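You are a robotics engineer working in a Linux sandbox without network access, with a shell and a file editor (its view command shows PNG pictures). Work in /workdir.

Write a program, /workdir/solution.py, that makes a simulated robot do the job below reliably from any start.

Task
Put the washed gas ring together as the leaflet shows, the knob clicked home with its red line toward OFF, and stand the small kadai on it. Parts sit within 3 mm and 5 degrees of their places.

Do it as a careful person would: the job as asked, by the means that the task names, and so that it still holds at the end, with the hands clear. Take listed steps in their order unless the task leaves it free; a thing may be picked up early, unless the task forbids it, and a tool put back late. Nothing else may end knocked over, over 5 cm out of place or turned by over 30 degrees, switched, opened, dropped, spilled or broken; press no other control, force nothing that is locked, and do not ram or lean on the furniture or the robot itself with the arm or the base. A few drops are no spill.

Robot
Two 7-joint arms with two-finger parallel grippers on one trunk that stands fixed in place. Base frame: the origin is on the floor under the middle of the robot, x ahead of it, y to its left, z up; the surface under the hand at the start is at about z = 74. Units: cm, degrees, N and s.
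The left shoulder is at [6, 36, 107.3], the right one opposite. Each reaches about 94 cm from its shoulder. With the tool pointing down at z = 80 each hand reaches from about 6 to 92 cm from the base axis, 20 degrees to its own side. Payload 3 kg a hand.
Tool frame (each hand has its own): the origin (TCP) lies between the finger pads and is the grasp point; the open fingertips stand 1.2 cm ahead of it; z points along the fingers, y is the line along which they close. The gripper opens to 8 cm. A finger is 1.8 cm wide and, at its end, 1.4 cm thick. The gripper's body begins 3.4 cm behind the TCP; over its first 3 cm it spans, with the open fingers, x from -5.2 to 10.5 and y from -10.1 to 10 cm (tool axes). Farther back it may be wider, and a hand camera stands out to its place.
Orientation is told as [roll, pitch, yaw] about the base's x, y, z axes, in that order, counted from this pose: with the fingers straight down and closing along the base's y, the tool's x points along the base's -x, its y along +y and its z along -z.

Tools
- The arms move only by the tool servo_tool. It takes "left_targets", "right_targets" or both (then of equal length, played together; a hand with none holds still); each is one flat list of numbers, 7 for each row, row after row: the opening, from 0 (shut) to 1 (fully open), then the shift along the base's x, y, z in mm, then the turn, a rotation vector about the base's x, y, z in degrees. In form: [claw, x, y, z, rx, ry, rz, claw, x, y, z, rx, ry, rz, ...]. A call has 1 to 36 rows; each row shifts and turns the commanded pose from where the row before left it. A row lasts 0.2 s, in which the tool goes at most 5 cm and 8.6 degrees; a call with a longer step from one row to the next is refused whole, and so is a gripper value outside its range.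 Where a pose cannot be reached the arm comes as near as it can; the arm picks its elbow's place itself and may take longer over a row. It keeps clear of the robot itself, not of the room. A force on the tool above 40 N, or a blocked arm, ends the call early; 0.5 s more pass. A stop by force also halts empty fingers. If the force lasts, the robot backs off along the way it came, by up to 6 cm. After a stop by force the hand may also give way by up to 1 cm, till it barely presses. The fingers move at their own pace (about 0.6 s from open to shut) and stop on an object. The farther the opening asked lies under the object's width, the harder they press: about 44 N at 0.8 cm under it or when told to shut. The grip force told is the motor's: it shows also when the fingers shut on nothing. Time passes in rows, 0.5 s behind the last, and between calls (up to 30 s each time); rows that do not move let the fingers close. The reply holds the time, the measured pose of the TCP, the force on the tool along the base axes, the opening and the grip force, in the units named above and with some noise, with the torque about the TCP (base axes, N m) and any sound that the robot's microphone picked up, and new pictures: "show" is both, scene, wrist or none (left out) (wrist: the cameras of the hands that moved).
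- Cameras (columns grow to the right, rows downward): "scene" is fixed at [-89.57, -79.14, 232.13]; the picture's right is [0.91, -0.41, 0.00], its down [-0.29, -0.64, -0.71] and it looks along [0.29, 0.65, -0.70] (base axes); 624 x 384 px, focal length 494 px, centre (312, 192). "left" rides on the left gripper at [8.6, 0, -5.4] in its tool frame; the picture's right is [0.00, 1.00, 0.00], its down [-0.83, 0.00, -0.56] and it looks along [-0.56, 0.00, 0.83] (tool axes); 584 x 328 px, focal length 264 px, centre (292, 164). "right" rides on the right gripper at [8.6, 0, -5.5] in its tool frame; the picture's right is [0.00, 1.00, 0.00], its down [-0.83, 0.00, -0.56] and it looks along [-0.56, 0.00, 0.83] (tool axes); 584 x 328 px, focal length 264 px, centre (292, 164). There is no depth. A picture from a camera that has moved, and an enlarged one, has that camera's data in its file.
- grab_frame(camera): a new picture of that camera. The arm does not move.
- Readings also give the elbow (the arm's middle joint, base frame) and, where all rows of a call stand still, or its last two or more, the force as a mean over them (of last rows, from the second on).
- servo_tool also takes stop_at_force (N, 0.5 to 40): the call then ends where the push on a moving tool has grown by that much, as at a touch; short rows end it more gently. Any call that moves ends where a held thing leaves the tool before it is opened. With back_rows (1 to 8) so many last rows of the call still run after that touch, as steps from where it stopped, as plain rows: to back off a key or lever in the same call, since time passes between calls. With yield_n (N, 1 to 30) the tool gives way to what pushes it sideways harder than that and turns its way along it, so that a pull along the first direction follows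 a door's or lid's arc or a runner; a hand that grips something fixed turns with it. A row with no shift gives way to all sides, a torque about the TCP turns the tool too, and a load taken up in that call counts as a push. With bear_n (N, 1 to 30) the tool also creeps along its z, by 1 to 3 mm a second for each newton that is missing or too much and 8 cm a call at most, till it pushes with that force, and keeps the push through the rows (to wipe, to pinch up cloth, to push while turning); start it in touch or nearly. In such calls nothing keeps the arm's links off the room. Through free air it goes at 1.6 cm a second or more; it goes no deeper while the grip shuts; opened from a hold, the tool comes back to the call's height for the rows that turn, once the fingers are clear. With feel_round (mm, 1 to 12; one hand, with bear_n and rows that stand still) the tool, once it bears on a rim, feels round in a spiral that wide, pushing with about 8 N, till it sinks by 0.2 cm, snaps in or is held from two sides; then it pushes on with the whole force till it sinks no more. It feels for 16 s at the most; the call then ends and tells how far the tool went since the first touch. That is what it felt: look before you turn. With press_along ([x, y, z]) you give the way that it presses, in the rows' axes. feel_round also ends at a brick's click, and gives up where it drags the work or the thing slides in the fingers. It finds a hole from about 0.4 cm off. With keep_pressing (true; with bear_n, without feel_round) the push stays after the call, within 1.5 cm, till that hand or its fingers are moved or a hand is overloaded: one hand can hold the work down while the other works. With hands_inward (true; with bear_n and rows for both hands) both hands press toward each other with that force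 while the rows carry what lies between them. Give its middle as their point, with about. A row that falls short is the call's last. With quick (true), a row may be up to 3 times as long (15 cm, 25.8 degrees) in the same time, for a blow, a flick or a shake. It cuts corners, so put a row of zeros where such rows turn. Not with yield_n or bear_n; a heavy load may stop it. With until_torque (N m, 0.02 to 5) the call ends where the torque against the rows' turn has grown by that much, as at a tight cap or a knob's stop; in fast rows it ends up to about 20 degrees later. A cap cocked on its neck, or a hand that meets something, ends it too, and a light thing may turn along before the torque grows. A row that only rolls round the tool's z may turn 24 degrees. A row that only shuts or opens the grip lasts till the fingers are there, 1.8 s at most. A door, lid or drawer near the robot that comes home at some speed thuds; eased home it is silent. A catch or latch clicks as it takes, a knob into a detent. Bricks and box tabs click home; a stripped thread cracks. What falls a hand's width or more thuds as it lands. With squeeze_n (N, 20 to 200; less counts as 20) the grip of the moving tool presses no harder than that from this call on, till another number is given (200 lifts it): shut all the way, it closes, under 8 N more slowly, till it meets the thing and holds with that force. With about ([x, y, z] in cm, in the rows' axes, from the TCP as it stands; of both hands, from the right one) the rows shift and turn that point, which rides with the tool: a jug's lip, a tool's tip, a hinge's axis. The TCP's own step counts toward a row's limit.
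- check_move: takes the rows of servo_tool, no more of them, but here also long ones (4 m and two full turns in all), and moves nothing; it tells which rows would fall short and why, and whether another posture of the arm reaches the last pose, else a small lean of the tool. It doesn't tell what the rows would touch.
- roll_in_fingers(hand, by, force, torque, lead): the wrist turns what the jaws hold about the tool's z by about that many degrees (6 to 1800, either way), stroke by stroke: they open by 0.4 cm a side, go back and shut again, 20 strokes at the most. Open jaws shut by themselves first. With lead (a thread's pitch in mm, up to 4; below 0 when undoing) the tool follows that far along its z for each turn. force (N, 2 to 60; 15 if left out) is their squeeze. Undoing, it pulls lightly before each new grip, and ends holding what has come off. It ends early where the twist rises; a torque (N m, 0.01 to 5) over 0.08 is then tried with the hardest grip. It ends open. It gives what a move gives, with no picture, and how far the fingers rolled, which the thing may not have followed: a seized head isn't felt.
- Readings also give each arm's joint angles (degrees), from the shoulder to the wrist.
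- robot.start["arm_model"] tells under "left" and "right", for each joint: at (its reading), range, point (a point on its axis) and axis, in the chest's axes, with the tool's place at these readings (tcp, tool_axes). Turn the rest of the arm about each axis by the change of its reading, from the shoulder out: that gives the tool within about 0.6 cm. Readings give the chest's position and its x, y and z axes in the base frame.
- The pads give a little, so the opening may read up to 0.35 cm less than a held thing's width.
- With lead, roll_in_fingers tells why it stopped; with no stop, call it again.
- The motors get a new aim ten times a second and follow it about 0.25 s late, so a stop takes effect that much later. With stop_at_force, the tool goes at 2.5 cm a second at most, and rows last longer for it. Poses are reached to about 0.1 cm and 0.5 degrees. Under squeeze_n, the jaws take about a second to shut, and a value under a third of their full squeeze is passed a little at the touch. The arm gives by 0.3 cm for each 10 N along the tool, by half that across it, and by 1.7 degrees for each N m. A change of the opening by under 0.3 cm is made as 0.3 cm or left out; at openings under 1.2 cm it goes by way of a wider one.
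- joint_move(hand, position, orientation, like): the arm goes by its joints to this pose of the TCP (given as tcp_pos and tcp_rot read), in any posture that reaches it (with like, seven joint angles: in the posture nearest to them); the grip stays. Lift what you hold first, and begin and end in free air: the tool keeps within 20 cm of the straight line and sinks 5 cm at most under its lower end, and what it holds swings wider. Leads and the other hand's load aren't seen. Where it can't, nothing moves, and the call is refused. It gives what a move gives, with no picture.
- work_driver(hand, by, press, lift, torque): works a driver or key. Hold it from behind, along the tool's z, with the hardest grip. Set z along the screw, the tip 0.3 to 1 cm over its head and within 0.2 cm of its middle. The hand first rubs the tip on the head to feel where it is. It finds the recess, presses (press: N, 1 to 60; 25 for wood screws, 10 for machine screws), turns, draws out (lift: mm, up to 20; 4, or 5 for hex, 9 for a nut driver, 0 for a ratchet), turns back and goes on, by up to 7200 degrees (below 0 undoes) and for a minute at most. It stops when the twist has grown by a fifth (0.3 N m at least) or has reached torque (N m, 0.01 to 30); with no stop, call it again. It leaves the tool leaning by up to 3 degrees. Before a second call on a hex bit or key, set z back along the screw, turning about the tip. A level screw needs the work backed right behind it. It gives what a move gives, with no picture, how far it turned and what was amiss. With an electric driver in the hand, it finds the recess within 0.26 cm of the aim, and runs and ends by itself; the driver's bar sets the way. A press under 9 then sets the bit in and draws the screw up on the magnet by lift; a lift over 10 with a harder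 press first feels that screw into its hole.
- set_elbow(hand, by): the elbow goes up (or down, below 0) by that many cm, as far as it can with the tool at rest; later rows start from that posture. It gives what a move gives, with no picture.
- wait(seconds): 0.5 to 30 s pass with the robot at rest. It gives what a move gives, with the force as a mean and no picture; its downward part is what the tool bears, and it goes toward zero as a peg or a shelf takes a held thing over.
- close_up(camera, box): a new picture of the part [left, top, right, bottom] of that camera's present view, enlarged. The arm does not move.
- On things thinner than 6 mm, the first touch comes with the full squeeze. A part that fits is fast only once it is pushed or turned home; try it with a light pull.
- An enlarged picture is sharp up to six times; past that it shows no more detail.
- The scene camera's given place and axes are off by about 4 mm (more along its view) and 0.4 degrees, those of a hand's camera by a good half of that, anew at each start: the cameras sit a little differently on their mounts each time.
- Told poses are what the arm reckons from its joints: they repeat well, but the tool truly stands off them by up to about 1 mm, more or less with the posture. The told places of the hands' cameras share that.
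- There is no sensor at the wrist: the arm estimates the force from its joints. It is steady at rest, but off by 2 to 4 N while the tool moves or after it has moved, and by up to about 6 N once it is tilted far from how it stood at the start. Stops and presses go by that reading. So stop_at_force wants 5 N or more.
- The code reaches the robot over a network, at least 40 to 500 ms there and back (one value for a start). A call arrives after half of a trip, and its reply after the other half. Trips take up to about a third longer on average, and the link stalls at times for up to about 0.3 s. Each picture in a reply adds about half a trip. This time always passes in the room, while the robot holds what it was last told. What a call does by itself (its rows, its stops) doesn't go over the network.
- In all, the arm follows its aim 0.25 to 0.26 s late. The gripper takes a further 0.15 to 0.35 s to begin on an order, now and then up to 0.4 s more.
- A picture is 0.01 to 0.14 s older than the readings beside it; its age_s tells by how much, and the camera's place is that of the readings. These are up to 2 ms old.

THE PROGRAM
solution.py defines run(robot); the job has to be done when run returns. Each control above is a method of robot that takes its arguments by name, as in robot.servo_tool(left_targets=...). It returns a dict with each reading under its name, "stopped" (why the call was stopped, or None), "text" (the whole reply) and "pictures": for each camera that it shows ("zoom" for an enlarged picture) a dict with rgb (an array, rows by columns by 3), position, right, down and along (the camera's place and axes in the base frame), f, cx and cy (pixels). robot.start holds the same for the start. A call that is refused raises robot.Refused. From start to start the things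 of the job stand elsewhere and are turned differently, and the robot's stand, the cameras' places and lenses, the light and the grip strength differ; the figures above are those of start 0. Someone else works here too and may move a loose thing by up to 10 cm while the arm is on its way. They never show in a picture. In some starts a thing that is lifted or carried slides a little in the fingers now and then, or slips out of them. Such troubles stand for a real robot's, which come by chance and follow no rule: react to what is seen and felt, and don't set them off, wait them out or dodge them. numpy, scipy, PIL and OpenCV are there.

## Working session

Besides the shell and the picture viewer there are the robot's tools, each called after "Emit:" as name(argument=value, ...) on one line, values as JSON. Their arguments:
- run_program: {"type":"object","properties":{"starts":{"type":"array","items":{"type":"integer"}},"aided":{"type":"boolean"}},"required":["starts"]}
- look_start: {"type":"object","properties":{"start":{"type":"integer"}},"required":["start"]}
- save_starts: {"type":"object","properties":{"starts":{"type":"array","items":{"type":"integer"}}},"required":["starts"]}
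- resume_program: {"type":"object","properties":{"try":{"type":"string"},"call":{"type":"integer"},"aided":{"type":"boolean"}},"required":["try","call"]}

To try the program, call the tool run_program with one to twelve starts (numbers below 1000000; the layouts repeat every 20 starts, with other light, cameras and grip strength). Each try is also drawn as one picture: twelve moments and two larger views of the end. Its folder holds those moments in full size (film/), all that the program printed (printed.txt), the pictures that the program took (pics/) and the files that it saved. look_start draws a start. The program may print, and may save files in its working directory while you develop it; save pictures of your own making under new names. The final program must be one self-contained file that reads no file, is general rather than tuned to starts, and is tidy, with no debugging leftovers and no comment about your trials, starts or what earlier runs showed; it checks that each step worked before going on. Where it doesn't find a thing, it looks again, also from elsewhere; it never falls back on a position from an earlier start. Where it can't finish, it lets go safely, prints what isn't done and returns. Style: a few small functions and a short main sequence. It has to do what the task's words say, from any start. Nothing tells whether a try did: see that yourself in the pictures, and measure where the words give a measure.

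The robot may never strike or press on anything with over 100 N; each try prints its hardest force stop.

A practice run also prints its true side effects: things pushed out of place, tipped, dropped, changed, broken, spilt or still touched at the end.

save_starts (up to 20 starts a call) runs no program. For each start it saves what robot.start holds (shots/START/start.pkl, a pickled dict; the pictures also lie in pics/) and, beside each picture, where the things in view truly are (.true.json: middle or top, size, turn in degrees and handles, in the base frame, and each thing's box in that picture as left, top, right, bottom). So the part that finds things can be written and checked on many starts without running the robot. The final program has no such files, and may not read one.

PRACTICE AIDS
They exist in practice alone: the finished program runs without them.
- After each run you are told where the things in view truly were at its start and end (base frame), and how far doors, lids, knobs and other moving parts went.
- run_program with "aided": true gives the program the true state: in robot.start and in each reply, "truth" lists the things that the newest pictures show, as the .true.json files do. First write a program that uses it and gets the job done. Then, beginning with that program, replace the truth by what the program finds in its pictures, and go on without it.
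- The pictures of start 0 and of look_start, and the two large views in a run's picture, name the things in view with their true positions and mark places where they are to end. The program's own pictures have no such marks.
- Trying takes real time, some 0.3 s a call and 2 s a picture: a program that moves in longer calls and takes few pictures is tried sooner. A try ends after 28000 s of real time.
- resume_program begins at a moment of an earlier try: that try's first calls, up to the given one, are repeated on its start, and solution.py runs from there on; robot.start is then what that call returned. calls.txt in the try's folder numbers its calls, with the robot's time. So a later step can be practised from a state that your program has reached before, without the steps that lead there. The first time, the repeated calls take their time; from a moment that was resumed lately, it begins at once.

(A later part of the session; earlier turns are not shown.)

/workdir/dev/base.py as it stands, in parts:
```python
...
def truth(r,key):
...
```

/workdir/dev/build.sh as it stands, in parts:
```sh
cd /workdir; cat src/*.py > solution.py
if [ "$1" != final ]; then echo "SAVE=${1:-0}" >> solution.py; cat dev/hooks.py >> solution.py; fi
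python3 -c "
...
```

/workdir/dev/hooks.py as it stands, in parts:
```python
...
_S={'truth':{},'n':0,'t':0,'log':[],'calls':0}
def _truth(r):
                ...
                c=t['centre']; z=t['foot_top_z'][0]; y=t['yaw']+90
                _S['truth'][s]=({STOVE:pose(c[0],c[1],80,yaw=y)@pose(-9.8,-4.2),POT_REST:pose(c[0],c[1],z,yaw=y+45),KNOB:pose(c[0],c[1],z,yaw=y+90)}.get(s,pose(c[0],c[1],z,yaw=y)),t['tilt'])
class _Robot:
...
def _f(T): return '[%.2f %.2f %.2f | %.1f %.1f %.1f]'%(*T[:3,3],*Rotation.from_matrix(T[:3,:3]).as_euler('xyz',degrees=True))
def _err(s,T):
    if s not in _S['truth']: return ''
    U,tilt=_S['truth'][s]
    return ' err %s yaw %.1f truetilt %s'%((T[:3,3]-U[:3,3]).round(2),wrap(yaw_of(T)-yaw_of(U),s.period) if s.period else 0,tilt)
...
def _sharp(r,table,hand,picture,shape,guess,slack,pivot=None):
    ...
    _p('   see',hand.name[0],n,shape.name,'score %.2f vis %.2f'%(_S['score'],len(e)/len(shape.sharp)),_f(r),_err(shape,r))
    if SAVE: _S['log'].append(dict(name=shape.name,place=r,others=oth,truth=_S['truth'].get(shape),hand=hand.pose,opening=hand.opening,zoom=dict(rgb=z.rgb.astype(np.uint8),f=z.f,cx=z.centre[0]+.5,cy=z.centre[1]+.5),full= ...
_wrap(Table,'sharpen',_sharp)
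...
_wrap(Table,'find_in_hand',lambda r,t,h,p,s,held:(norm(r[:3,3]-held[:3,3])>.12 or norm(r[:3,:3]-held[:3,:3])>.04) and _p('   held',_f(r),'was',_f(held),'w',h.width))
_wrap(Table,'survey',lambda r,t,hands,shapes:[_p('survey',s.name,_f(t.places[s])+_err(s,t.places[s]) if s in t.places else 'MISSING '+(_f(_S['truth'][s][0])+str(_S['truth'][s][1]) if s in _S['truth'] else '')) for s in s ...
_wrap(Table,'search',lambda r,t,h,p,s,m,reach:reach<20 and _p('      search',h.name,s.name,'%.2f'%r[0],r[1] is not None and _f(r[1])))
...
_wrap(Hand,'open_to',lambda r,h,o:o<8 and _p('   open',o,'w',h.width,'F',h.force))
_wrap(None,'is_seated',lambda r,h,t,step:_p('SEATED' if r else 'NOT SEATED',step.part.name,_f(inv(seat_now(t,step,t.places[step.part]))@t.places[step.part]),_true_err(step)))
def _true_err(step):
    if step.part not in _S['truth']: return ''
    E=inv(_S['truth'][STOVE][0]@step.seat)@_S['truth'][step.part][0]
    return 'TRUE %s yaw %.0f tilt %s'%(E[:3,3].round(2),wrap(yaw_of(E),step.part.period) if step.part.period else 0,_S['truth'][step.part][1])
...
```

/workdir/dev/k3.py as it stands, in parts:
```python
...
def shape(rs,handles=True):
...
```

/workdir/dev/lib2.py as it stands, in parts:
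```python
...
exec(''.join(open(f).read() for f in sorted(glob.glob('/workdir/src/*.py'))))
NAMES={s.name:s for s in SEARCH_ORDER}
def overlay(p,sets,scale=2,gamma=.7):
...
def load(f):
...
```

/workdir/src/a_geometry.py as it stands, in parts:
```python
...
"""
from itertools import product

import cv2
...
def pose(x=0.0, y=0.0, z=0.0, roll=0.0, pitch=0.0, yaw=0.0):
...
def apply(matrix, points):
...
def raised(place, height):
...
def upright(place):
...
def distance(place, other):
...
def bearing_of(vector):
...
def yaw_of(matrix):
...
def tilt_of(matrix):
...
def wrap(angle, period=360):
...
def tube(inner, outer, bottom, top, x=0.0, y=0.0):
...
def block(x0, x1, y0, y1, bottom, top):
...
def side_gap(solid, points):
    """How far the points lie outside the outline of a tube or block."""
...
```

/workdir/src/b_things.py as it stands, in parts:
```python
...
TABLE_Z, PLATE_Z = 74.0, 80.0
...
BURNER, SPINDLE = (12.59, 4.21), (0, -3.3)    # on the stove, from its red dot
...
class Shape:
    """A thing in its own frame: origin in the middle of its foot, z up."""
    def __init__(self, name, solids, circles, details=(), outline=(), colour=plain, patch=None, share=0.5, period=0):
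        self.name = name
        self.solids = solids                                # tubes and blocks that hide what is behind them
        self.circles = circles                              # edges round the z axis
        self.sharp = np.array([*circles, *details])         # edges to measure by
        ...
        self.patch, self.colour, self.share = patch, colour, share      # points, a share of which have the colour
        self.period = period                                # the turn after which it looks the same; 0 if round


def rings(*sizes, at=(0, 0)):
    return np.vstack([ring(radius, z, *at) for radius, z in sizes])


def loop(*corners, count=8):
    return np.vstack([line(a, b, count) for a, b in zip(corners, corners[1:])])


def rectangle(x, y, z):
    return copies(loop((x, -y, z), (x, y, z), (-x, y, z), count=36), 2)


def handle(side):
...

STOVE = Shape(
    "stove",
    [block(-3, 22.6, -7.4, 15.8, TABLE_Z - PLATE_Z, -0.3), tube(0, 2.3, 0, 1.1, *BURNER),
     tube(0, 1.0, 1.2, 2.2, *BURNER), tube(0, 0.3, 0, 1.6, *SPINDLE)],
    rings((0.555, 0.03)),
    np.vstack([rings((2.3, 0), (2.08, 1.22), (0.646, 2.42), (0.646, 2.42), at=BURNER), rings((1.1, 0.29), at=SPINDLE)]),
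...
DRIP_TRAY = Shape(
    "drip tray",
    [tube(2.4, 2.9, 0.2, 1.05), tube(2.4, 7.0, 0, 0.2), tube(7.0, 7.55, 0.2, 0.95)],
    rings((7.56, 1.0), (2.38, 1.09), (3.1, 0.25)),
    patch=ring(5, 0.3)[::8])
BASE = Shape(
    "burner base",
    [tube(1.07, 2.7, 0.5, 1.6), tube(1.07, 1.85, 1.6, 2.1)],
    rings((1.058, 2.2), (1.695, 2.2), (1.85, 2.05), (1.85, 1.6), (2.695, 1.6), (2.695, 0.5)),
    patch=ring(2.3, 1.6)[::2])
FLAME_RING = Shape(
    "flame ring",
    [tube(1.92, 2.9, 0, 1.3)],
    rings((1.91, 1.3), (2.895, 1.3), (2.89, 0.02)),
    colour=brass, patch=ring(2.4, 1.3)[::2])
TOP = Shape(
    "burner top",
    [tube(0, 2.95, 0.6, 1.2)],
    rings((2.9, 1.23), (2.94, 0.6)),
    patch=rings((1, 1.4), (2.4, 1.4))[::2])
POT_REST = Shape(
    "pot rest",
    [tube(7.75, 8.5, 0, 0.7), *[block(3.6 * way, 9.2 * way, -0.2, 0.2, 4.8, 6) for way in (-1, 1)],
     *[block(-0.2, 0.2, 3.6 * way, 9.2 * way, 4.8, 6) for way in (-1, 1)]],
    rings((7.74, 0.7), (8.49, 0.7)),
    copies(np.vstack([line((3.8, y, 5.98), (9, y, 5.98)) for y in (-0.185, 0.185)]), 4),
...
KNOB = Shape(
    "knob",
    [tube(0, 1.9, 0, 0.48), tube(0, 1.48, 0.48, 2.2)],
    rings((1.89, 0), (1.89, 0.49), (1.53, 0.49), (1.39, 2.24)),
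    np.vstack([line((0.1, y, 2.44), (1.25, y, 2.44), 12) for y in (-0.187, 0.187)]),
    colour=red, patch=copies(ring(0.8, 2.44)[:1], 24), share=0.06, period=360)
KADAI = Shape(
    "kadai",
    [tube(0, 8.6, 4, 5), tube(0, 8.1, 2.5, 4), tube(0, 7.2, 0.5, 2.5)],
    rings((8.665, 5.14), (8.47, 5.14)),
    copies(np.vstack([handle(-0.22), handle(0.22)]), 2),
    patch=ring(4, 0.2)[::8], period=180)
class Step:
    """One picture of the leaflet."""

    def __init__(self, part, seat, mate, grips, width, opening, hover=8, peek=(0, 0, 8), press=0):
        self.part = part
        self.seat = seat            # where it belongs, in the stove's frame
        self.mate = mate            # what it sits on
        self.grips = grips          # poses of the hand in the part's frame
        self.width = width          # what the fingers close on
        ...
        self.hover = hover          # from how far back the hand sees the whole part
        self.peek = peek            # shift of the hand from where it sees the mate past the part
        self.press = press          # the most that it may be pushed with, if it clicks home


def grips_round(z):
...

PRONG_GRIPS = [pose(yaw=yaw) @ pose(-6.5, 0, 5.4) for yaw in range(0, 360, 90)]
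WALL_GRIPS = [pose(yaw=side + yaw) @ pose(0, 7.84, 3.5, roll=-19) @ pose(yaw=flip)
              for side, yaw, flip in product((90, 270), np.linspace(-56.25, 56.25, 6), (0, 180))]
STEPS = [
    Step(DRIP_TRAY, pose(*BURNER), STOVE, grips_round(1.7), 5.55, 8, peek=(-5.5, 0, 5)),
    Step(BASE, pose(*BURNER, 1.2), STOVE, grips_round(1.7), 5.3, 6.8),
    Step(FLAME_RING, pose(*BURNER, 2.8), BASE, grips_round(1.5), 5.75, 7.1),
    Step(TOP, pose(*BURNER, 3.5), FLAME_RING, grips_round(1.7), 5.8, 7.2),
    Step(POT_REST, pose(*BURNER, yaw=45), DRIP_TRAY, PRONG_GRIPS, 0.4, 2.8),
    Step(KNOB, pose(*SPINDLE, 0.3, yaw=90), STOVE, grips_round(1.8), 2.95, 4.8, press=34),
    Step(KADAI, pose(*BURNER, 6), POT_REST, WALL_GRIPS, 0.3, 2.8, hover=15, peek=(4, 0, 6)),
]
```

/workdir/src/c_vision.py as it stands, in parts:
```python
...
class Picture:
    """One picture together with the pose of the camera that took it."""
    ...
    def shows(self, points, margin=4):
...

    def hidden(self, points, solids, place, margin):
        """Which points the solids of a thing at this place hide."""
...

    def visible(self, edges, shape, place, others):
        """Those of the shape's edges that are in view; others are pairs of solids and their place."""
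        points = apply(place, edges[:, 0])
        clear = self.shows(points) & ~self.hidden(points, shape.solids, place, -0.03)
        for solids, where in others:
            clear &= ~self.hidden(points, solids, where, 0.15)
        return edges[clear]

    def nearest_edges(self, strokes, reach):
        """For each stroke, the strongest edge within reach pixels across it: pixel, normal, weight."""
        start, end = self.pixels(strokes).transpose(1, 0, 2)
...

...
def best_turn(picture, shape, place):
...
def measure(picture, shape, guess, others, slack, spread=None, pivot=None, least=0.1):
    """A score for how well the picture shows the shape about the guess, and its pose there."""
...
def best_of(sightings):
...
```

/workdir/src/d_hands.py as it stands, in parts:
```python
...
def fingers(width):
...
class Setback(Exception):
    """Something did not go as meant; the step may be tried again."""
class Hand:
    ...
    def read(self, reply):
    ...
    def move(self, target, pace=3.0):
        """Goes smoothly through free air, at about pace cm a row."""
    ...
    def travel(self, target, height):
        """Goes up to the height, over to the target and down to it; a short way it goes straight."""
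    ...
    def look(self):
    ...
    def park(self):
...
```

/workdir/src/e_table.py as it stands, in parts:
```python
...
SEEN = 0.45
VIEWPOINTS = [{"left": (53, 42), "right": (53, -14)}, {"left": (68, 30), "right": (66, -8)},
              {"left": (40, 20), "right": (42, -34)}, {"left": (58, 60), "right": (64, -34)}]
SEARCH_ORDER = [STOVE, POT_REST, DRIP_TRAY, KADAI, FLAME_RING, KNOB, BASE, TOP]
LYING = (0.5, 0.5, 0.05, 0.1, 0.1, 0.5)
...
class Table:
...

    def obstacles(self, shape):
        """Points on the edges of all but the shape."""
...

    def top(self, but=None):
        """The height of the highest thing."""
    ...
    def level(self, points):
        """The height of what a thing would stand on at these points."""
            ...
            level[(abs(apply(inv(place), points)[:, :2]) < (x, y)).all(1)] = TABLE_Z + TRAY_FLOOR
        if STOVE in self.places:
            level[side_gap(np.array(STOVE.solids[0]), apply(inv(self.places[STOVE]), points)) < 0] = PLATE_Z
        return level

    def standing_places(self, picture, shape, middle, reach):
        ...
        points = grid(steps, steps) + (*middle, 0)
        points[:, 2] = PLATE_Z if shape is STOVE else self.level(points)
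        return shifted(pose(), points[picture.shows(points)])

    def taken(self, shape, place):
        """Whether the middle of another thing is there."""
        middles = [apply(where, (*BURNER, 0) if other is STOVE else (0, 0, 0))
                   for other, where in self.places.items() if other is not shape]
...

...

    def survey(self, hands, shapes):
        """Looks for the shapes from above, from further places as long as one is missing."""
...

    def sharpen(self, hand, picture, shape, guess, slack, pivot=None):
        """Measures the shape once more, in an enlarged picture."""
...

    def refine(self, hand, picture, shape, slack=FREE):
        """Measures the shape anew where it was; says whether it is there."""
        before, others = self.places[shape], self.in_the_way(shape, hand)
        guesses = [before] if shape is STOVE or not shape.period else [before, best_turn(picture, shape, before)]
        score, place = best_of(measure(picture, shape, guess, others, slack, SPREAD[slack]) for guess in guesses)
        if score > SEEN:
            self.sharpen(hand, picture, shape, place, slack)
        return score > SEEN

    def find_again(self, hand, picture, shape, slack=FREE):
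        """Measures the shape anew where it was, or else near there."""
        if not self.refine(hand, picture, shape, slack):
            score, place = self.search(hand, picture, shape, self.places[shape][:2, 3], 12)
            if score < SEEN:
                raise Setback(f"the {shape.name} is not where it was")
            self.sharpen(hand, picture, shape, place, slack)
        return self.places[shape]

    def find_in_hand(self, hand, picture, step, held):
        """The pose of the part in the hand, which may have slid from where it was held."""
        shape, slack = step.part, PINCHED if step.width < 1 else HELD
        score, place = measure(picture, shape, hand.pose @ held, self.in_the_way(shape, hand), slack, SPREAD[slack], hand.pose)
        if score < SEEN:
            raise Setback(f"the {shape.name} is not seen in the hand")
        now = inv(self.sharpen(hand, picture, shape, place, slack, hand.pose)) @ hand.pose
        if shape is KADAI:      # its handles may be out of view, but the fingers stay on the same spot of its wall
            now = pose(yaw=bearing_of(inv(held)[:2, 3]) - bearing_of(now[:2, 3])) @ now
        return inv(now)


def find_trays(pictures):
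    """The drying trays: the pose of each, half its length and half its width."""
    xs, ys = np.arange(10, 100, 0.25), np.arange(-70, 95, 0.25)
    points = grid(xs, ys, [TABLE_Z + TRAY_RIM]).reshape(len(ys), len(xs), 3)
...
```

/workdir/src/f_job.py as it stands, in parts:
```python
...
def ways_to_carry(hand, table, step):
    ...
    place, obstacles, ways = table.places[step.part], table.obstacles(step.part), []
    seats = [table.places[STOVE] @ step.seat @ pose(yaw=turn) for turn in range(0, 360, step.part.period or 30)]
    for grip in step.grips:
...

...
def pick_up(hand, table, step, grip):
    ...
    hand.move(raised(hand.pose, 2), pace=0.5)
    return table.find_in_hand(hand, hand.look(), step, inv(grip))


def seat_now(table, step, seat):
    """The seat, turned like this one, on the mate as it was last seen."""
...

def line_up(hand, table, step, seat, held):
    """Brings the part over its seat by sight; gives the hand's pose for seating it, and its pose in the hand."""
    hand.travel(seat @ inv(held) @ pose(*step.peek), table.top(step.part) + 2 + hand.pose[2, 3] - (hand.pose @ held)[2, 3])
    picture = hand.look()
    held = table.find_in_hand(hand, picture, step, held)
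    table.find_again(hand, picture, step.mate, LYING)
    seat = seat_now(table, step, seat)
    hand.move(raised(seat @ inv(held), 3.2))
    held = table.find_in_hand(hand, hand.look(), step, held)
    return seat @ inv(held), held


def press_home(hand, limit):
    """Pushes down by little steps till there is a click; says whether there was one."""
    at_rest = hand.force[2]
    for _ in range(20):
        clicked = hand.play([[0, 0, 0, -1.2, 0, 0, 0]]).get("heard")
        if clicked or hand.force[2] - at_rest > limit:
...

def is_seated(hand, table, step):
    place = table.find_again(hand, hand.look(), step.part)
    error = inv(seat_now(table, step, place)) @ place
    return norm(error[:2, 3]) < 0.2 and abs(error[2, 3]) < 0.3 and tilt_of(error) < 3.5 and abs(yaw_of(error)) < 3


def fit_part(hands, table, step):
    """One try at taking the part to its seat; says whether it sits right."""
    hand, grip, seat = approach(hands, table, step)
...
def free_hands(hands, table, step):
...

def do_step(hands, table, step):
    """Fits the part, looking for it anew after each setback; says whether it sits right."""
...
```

```bash
cd /workdir; cp -r src src_v16; python3 - <<'EOF'
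import re
def sub(f,a,b,n=1):
    s=open(f).read(); assert s.count(a)>=1,(f,a); 
    if n==1: assert s.count(a)==1,(f,a,s.count(a))
    open(f,'w').write(s.replace(a,b))
A,B,C,D,E,F=['src/'+x for x in 'a_geometry.py b_things.py c_vision.py d_hands.py e_table.py f_job.py'.split()]
sub(A,"from itertools import product\n","from copy import copy\nfrom itertools import product\n")
s=open(A).read()
s+='''

def hidden(points, eye, solids, place, margin):
    """Which of the points the solids at this place hide from the eye."""
    points, eye = apply(inv(place), points), apply(inv(place), eye)
    behind = np.zeros(len(points), bool)
    for solid in np.array(solids):
        share = (np.linspace(*solid[6:], 7)[:, None] - points[:, 2]) / (eye[2] - points[:, 2])
        crossings = points + share[..., None] * (eye - points)
        behind |= ((side_gap(solid, crossings) < margin) & (share > 0.005) & (share < 1)).any(0)
    return behind
'''
open(A,'w').write(s)

sub(B,'''        self.solids = solids                                # tubes and blocks that hide what is behind them
''','''        self.bodies = [(solids, pose())]                    # tubes and blocks that hide what is behind them
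''')
sub(B,'''# the turn after which it looks the same; 0 if round
''','''# the turn after which it looks the same; 0 if round

    def bodies_at(self, place):
        return [(solids, place @ where) for solids, where in self.bodies]

    def attach(self, part, place):
        """From now on the part at this place counts as a piece of the shape."""
        self.bodies = self.bodies + part.bodies_at(place)
        if part is not DRIP_TRAY:       # it mirrors the things on it, which blurs its edges
            def joined(own, new):
                covered = hidden(own[:, 0], apply(place, (0, 0, 30)), *self.bodies[-1], 0)
                return np.vstack([own[~covered], apply(place, new)])

            self.sharp, self.edges = joined(self.sharp, part.sharp), joined(self.edges, part.edges)
''')
sub(B,'''    [tube(0, 8.6, 4, 5), tube(0, 8.1, 2.5, 4), tube(0, 7.2, 0.5, 2.5)],''','''    [tube(0, 8.6, 4, 5), tube(0, 8.1, 2.5, 4), tube(0, 7.2, 0.5, 2.5), block(-2.8, 2.8, -12, 12, 4.9, 5)],''')
sub(B,"part, seat, mate, grips,","part, seat, grips,")
sub(B,"        self.mate = mate            # what it sits on\n","")
sub(B,"from where it sees the mate past the part","from where it sees the seat past the part")
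s=open(B).read(); i=s.index("PRONG_GRIPS =")
s=s[:i]+'''PRONG_GRIPS = [pose(yaw=yaw) @ pose(-6.5, 0, 5.4) for yaw in range(0, 360, 90)]
FLAT_GRIPS = [pose(z=1.95, yaw=yaw) for yaw in np.arange(22.5, 360, 45)]
WALL_GRIPS = [pose(yaw=side + way * yaw) @ pose(0, 7.84, 3.5, roll=-19) @ pose(yaw=90 - 90 * way)
              for side, way, yaw in product((90, 270), (1, -1), (-56.25, -33.75, -11.25, 11.25))]
STEPS = [
    Step(DRIP_TRAY, pose(*BURNER), grips_round(1.7), 5.55, 8, peek=(-5.5, 0, 5)),
    Step(BASE, pose(*BURNER, 1.2), grips_round(1.7), 5.3, 6.8),
    Step(FLAME_RING, pose(*BURNER, 2.8), grips_round(1.5), 5.75, 7.1),
    Step(TOP, pose(*BURNER, 3.5), grips_round(1.7), 5.8, 7.2),
    Step(POT_REST, pose(*BURNER, yaw=45), PRONG_GRIPS, 0.4, 2.8),
    Step(KNOB, pose(*SPINDLE, 0.3, yaw=90), FLAT_GRIPS, 2.7, 4.8, press=34),
    Step(KADAI, pose(*BURNER, 6), WALL_GRIPS, 0.3, 2.8, hover=15, peek=(4, 0, 6)),
]
'''
open(B,'w').write(s)

s=open(C).read(); i=s.index("    def hidden("); j=s.index("    def nearest_edges")
s=s[:i]+'''    def visible(self, edges, shape, place, others):
        """Those of the shape's edges that are in view; others are the bodies of other things."""
        points = apply(place, edges[:, 0])
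        clear = self.shows(points)
        for bodies, margin in ((shape.bodies_at(place), -0.03), (others, 0.15)):
            for body in bodies:
                clear &= ~hidden(points, self.camera[:3, 3], *body, margin)
        return edges[clear]

'''+s[j:]
open(C,'w').write(s)
EOF
cat dev/h2.py | head -30; cat dev/v1.py
```

```text
__name__='x'
exec(open('dev/h1.py').read())
def climb(p,edges,guess,spread,pivot,pen=0.05):
    places=guess[None]
    for scale,count in ((1,8000),(.3,4000),(.1,4000)):
        changes=RANDOM.normal(size=(count,6))*spread*scale*RANDOM.uniform(.3,1.2,(count,1))**2
        moves=shifted(pose(),changes[:,:3]); moves[:,:3,:3]=Rotation.from_rotvec(changes[:,3:],degrees=True).as_matrix()
        places=pivot@moves@inv(pivot)@places[RANDOM.integers(len(places),size=count)]
        places=places[np.argsort(p.agreement(edges,places)-pen*norm(places[:,:3,3]-guess[:3,3],axis=1))[-40:]]
    return places[-1]
C=cases(['013_*','014_start[234]','015_*']); rng=np.random.default_rng(1); R={}
for run,i,sh,T,e in C:
    p=Picture(e['full'],e['camera']); z=Picture(e['zoom'],e['camera']); H=e['hand']
    flat=sh in(KADAI,POT_REST)
    sl=(.2,.04,.2,.3,1,.3 if flat else 2)
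    for slide in (0,0,1,1,1,2):
        prior=H@pose(*(rng.normal(size=3)*(.04,.03,.04)))@(pose(rng.normal()*.3*slide,0,rng.uniform(0,.7)*slide,pitch=rng.normal()*3*slide) if slide else pose())@inv(H)@T
        ed=p.visible(sh.edges,sh,prior,e['others']); t=time.time()
        g=climb(p,ed,prior,np.array((.7,.1,.8,.6,10,sl[5]*1.5)),H)
        sc,P=measure(p,sh,g,e['others'],sl,H)
        P=z.fit(z.visible(sh.sharp,sh,P,e['others']),P,sl,H)
        d=H[:3,:3].T@(P[:3,3]-T[:3,3])
        R.setdefault((sh.name,slide),[]).append([*d,tilt_of(P),sc,time.time()-t])
        if norm(d)>.33: print(run,i,sh.name,slide,d.round(2),'%.1f'%tilt_of(P),'%.2f'%sc)
np.set_printoptions(suppress=True,precision=2)
for k in sorted(R): print(*k,len(R[k]),np.mean(R[k],0),np.std(R[k],0)[:4],'minscore %.2f'%np.min(R[k],0)[4])
exec(open('dev/lib2.py').read())
# v1.py run:index ... : zoom pictures with fitted (magenta) and true (green) edges
ims=[]
for a in sys.argv[1:]:
    r,i=a.split(':'); e=pickle.load(open(f'runs/{r}/log.pkl','rb'))[int(i)-1]; sh=NAMES[e['name']]; z=Picture(e['zoom'],e['camera'])
    T=e['truth'][0]
    ims.append(overlay(z,[(apply(e['place'],z.visible(sh.sharp,sh,e['place'],e['others'])[::2,0]),(255,0,255)),(apply(T,z.visible(sh.sharp,sh,T,e['others'])[1::2,0]),(0,200,0))],2,.9)[:,150:-150])
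if len(ims)%2: ims.append(0*ims[0])
Image.fromarray(np.vstack([np.hstack(ims[i:i+2]) for i in range(0,len(ims),2)])).save('pics/a.png')
```

```bash
cd /workdir; python3 - <<'EOF'
def sub(f,a,b,n=1):
    s=open(f).read(); assert s.count(a)>=1,(f,a); 
    if n==1: assert s.count(a)==1,(f,a,s.count(a))
    open(f,'w').write(s.replace(a,b))
def between(f,a,b,new):
    s=open(f).read(); i=s.index(a); j=s.index(b,i) if b else len(s); open(f,'w').write(s[:i]+new+s[j:])
A,B,C,D,E,F=['src/'+x for x in 'a_geometry.py b_things.py c_vision.py d_hands.py e_table.py f_job.py'.split()]
between(E,"SEARCH_ORDER =","    def obstacles",'''SEARCH_ORDER = [POT_REST, DRIP_TRAY, KADAI, FLAME_RING, KNOB, BASE, TOP]
LEVEL = (0.5, 0.5, 0.01, 0.02, 0.02, 0.5)
FREE = (0.3, 0.3, 0.3, 1, 1, 2)
HELD = (0.2, 0.04, 0.2, 0.3, 1, 0.3)
SPREAD = {LEVEL: (0.6, 0.6, 0, 0, 0, 0.3), FREE: (0.8, 0.8, 0.3, 3, 3, 4), HELD: (0.7, 0.1, 0.8, 0.6, 10, 0.5)}


class Table:
    """The places of the stove and the loose parts, as last seen."""

    def __init__(self):
        self.stove, self.places, self.trays = copy(STOVE), {}, []

    def seat(self, step, like):
        """The pose of the part on its seat, turned as nearly like this place as the leaflet allows."""
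        seat = self.places[self.stove] @ step.seat
        turn = yaw_of(like) - yaw_of(seat)
        return upright(seat @ pose(yaw=turn - wrap(turn, step.part.period) if step.part.period else turn))

    def mark_fitted(self, step):
        self.stove.attach(step.part, inv(self.places[self.stove]) @ self.seat(step, self.places.pop(step.part)))

    def in_the_way(self, shape, hand):
        """All that may hide the shape from the hand's camera."""
        bodies = [body for other, place in self.places.items() if other is not shape for body in other.bodies_at(place)]
        return bodies + [(fingers(hand.width), hand.pose)]

''')
sub(E,'''        if STOVE in self.places:
            level[side_gap(np.array(STOVE.solids[0]), apply(inv(self.places[STOVE]), points)) < 0] = PLATE_Z''','''        if self.stove in self.places:
            level[side_gap(np.array(CASE), apply(inv(self.places[self.stove]), points)) < 0] = PLATE_Z''')
sub(B,"[block(-3, 22.6, -7.4, 15.8, TABLE_Z - PLATE_Z, -0.3), tube(0, 2.3, 0, 1.1, *BURNER),\n     tube(0, 1.0, 1.2, 2.2, *BURNER), tube(0, 0.3, 0, 1.6, *SPINDLE)],","[CASE, tube(0, 2.3, 0, 1.1, *BURNER), tube(0, 1.0, 1.2, 2.2, *BURNER), tube(0, 0.3, 0, 1.6, *SPINDLE)],")
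sub(B,'STOVE = Shape(','CASE = block(-3, 22.6, -7.4, 15.8, TABLE_Z - PLATE_Z, -0.3)\nSTOVE = Shape(')
sub(E,"PLATE_Z if shape is STOVE else","PLATE_Z if shape is self.stove else")
sub(E,"if other is STOVE else","if other is self.stove else")
sub(E,"LYING","LEVEL",0)
between(E,"    def survey(","    def sharpen",'''    def survey(self, hands, parts):
        """Looks for the stove and the parts from above, from further places as long as one is missing."""
        self.places = {shape: place for shape, place in self.places.items() if shape is self.stove}
        missing, views = [self.stove, *sorted(parts, key=SEARCH_ORDER.index)], []
        for viewpoints in VIEWPOINTS:
            for hand in hands:
                if hand.pose[2, 3] < 102:
                    hand.park()
            for hand in hands:
                hand.opening = 8
                hand.travel(pose(*viewpoints[hand.name], 113.5, pitch=25), 110)
            pictures = [hand.look() for hand in hands]
            views += pictures
            if len(self.trays) < 2:
                self.trays = find_trays(views)
            for shape in list(missing):
                score, place = best_of(self.search(hand, picture, shape, picture.camera[:2, 3], 50)
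                                       for hand, picture in zip(hands, pictures))
                if score > SEEN:
                    self.places[shape] = place
                    missing.remove(shape)
            if not missing:
                break

''')
between(E,"    def refine(","def find_trays",'''    def refine(self, hand, picture, shape, slack=FREE):
        """Measures the shape anew where it was; says whether it is there."""
        before, others = self.places[shape], self.in_the_way(shape, hand)
        guesses = [before] if shape is self.stove or not shape.period else [before, best_turn(picture, shape, before)]
        score, place = best_of(measure(picture, shape, guess, others, slack, spread)
                               for guess in guesses for spread in (None, SPREAD[slack]))
        if score > SEEN:
            self.sharpen(hand, picture, shape, place, slack)
        return score > SEEN

    def find_again(self, hand, picture, shape, slack=FREE):
        """Measures the shape anew where it was, or else near there."""
        if not self.refine(hand, picture, shape, slack):
            score, place = self.search(hand, picture, shape, self.places[shape][:2, 3], 12)
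            if score < SEEN:
                raise Setback(f"the {shape.name} is not where it was")
            self.sharpen(hand, picture, shape, place, slack)
        return self.places[shape]

    def find_in_hand(self, hand, picture, shape, held):
        """The pose of the part in the hand, which may have slid from where it was held."""
        others = self.in_the_way(shape, hand)
        score, place = best_of(measure(picture, shape, hand.pose @ held, others, HELD, spread, hand.pose)
                               for spread in (None, SPREAD[HELD]))
        if score < SEEN:
            raise Setback(f"the {shape.name} is not seen in the hand")
        now = inv(self.sharpen(hand, picture, shape, place, HELD, hand.pose)) @ hand.pose
        if shape is KADAI:      # its handles may be out of view, but the fingers stay on the same spot of its wall
            now = pose(yaw=bearing_of(inv(held)[:2, 3]) - bearing_of(now[:2, 3])) @ now
        return inv(now)


''')
sub(F,"table.places[STOVE] @ step.seat @ pose(yaw=turn)","table.places[table.stove] @ step.seat @ pose(yaw=turn)")
sub(F,"table.find_in_hand(hand, hand.look(), step, inv(grip))","table.find_in_hand(hand, hand.look(), step.part, inv(grip))")
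between(F,"def seat_now","def press_home",'''def line_up(hand, table, step, seat, held):
    """Brings the part over its seat by sight; gives the hand's pose for seating it, and its pose in the hand."""
    for _ in range(3):
        hanging = hand.pose[2, 3] - (hand.pose @ held)[2, 3]
        hand.travel(seat @ inv(held) @ pose(*step.peek), table.top(step.part) + 2 + hanging)
        picture = hand.look()
        held = table.find_in_hand(hand, picture, step.part, held)
        table.find_again(hand, picture, table.stove, LEVEL)
        seat, expected = table.seat(step, seat), seat
        if distance(seat, expected) < 1:
            break
    hand.move(raised(seat @ inv(held), 3.2))
    held = table.find_in_hand(hand, hand.look(), step.part, held)
    return seat @ inv(held), held


''')
between(F,"def is_seated","def fit_part",'''def is_seated(hand, table, step):
    place = table.find_again(hand, hand.look(), step.part)
    error = inv(table.seat(step, place)) @ place
    centred = norm(error[:2, 3]) < (0.5 if step.press else 0.22)      # what has clicked sits on its spindle
    return centred and -0.4 < error[2, 3] < 0.28 and tilt_of(error) < 3.5 and abs(yaw_of(error)) < 4.5


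''')
between(F,"def do_step",None,'''def do_step(hands, table, to_do):
    """Fits the next part, looking for things anew after each setback; says whether it sits right."""
    step = to_do[0]
    for _ in range(10):
        try:
            if step.part not in table.places:
                free_hands(hands, table, step)
                table.survey(hands, [later.part for later in to_do])
            if step.part not in table.places or table.stove not in table.places:
                return False
            if fit_part(hands, table, step):
                table.mark_fitted(step)
                return True
        except (Setback, hands[0].robot.Refused) as setback:
            print(setback)
            table.places.pop(step.part, None)
    return False


def run(robot):
    hands, table, to_do = [Hand(robot, "left"), Hand(robot, "right")], Table(), list(STEPS)
    while to_do and do_step(hands, table, to_do):
        to_do.pop(0)
    if to_do:
        print("Not done:", ", ".join(step.part.name for step in to_do))
        free_hands(hands, table, to_do[0])
    for hand in hands:
        hand.park()
''')
H='dev/hooks.py'
sub(H,"_S['truth'][s]=(","_S['truth'][s.name]=(")
sub(H,"if s not in _S['truth']: return ''\n    U,tilt=_S['truth'][s]","if s.name not in _S['truth']: return ''\n    U,tilt=_S['truth'][s.name]")
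sub(H,"truth=_S['truth'].get(shape),","truth=_S['truth'].get(shape.name),sharp=shape.sharp,")
sub(H,"""else 'MISSING '+(_f(_S['truth'][s][0])+str(_S['truth'][s][1]) if s in _S['truth'] else '')) for s in shapes])""","""else 'MISSING '+(_f(_S['truth'][s.name][0])+str(_S['truth'][s.name][1]) if s.name in _S['truth'] else '')) for s in [t.stove,*shapes]])""")
sub(H,"seat_now(t,step,","t.seat(step,")
sub(H,"if step.part not in _S['truth']: return ''","if step.part.name not in _S['truth']: return ''")
sub(H,"_S['truth'][STOVE]","_S['truth']['stove']")
sub(H,"_S['truth'][step.part]","_S['truth'][step.part.name]",0)
sub('dev/lib2.py',"for s in SEARCH_ORDER}","for s in [STOVE,*SEARCH_ORDER]}")
EOF
sh dev/build.sh 1
```

```text
ok 951
```

```bash
cd /workdir; cat > dev/fp.py <<'EOF'
exec(open('dev/lib2.py').read())
np.set_printoptions(suppress=True,precision=2)
R={}
for f in sorted(glob.glob('runs/%s_*/log.pkl'%sys.argv[1])):
    L=pickle.load(open(f,'rb')); truth={}
    for i,e in enumerate(L):
        sh=NAMES[e['name']]
        if e['truth'] is not None: truth[sh]=e['truth'][0]
        if STOVE not in truth or sh is STOVE or e['opening']==0: continue
        k=[s.part for s in STEPS].index(sh)
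        if distance(truth[STOVE]@STEPS[k].seat,e['truth'][0])>.4: continue
        p=Picture(e['full'],e['camera']); oth=e['others']
        for j in [k]+([k+1] if k<6 else [])+([6] if k==4 else []):
            st=STEPS[j]; g=truth[STOVE]@st.seat if j!=k else e['place']
            sc,P=best_of(measure(p,st.part,g,oth,FREE,sp) for sp in (None,SPREAD[FREE]))
            R.setdefault((k,sh.name,st.part.name),[]).append([sc,(P[2,3]-g[2,3]),tilt_of(P)])
for k in sorted(R): print(k,np.array(R[k]).T)
EOF
python3 dev/fp.py 016
```

```text
(0, 'drip tray', 'burner base') [[ 0.68  0.64  0.6   0.66  0.7   0.65]
 [-0.06  0.23  0.29  0.09  0.25 -0.17]
 [11.42  9.52  7.19  9.64 10.99 10.26]]
(0, 'drip tray', 'drip tray') [[ 0.74  0.74  0.66  0.72  0.71  0.73]
 [-0.04 -0.04 -0.01  0.04 -0.07 -0.03]
 [ 1.52  1.64  0.55  1.34  0.87  1.53]]
(1, 'burner base', 'burner base') [[ 0.58  0.65  0.67  0.65  0.65  0.61  0.63  0.66  0.63]
 [-0.2   0.02 -0.    0.01 -0.02 -0.02 -0.03 -0.03  0.01]
 [ 0.8   0.4   0.13  0.42  0.31  0.13  0.28  0.15  0.9 ]]
(1, 'burner base', 'flame ring') [[ 0.12  0.1   0.1   0.1   0.09  0.2   0.1   0.1   0.1 ]
 [-1.09 -0.88 -0.57 -0.95 -0.4  -0.17 -1.   -0.64 -0.57]
 [ 6.58  4.12  0.52  3.33  5.27  4.95  1.06  5.56  5.37]]
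(2, 'flame ring', 'burner top') [[ 0.48  0.45  0.41  0.47  0.49  0.52]
 [-0.58 -0.76 -0.5  -0.62 -0.73 -0.73]
 [ 6.88  5.15  8.14  2.43 11.7   1.17]]
(2, 'flame ring', 'flame ring') [[ 0.82  0.81  0.79  0.84  0.8   0.88]
 [ 0.02 -0.08 -0.03 -0.06  0.01 -0.06]
 [ 1.05  0.49  0.76  0.85  0.75  0.8 ]]
(3, 'burner top', 'burner top') [[ 0.84  0.8   0.82  0.84  0.82  0.93]
 [-0.03 -0.11 -0.06 -0.1  -0.11 -0.32]
 [ 0.47  0.75  0.74  1.3   4.07  4.55]]
(3, 'burner top', 'pot rest') [[ 0.16  0.29  0.33  0.4   0.26  0.29]
 [-0.18 -0.75 -0.77 -0.97 -0.32 -0.26]
 [ 0.13  7.7  10.02 10.54  0.88 11.09]]
(4, 'pot rest', 'kadai') [[ 0.35  0.22  0.28  0.25  0.28  0.23]
 [-0.22  0.05  0.06 -0.22 -0.15 -0.07]
 [12.15 13.74 11.44 12.41 12.72 12.31]]
(4, 'pot rest', 'knob') [[ 0.04  0.04  0.05  0.03  0.03  0.05]
 [-0.32 -0.07 -0.35 -0.04  0.03 -0.08]
 [ 8.16  6.33  7.93 14.1   7.97 11.49]]
(4, 'pot rest', 'pot rest') [[ 0.79  0.75  0.73  0.81  0.79  0.78]
 [-0.01 -0.04 -0.05 -0.02 -0.01 -0.  ]
 [ 0.1   0.19  0.08  0.5   0.03  0.15]]
(5, 'knob', 'kadai') [[ 0.    0.31  0.    0.    0.    0.    0.    0.    0.    0.    0.    0.
   0.    0.    0.    0.    0.    0.    0.    0.    0.    0.    0.    0.
   0.    0.    0.    0.    0.    0.    0.    0.    0.    0.16  0.    0.  ]
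 [ 0.    0.04  0.    0.    0.    0.    0.    0.    0.    0.    0.    0.
   0.    0.    0.    0.    0.    0.    0.    0.    0.    0.    0.    0.
   0.    0.    0.    0.    0.    0.    0.    0.    0.   -0.4   0.    0.  ]
 [ 0.   15.56  0.    0.    0.    0.    0.    0.    0.    0.    0.    0.
   0.    0.    0.    0.    0.    0.    0.    0.    0.    0.    0.    0.
   0.    0.    0.    0.    0.    0.    0.    0.    0.    5.69  0.    0.  ]]
(5, 'knob', 'knob') [[ 0.77  0.76  0.72  0.69  0.72  0.73  0.68  0.73  0.74  0.75  0.71  0.73
   0.72  0.72  0.75  0.72  0.74  0.72  0.72  0.72  0.73  0.69  0.73  0.73
   0.72  0.72  0.7   0.74  0.68  0.74  0.74  0.72  0.74  0.78  0.76  0.75]
 [-0.06  0.05 -0.07 -0.02 -0.04 -0.05 -0.04 -0.06 -0.12 -0.1  -0.02 -0.08
  -0.09 -0.03 -0.04 -0.04 -0.07 -0.11 -0.03 -0.07 -0.12 -0.01 -0.1  -0.11
  -0.03 -0.07 -0.   -0.05 -0.02 -0.06 -0.11 -0.02 -0.07 -0.15 -0.06 -0.13]
 [ 1.89  1.87  1.48  1.92  1.91  0.99  0.29  0.68  0.38  0.94  0.25  0.74
   1.18  0.39  0.77  0.27  0.85  0.22  0.58  0.99  0.47  0.7   0.95  0.33
   0.42  1.29  0.3   0.86  0.04  0.23  0.44  0.17  0.7   2.5   0.32  0.61]]
(6, 'kadai', 'kadai') [[ 0.79  0.73]
 [-0.06  0.09]
 [ 1.37  0.8 ]]
```

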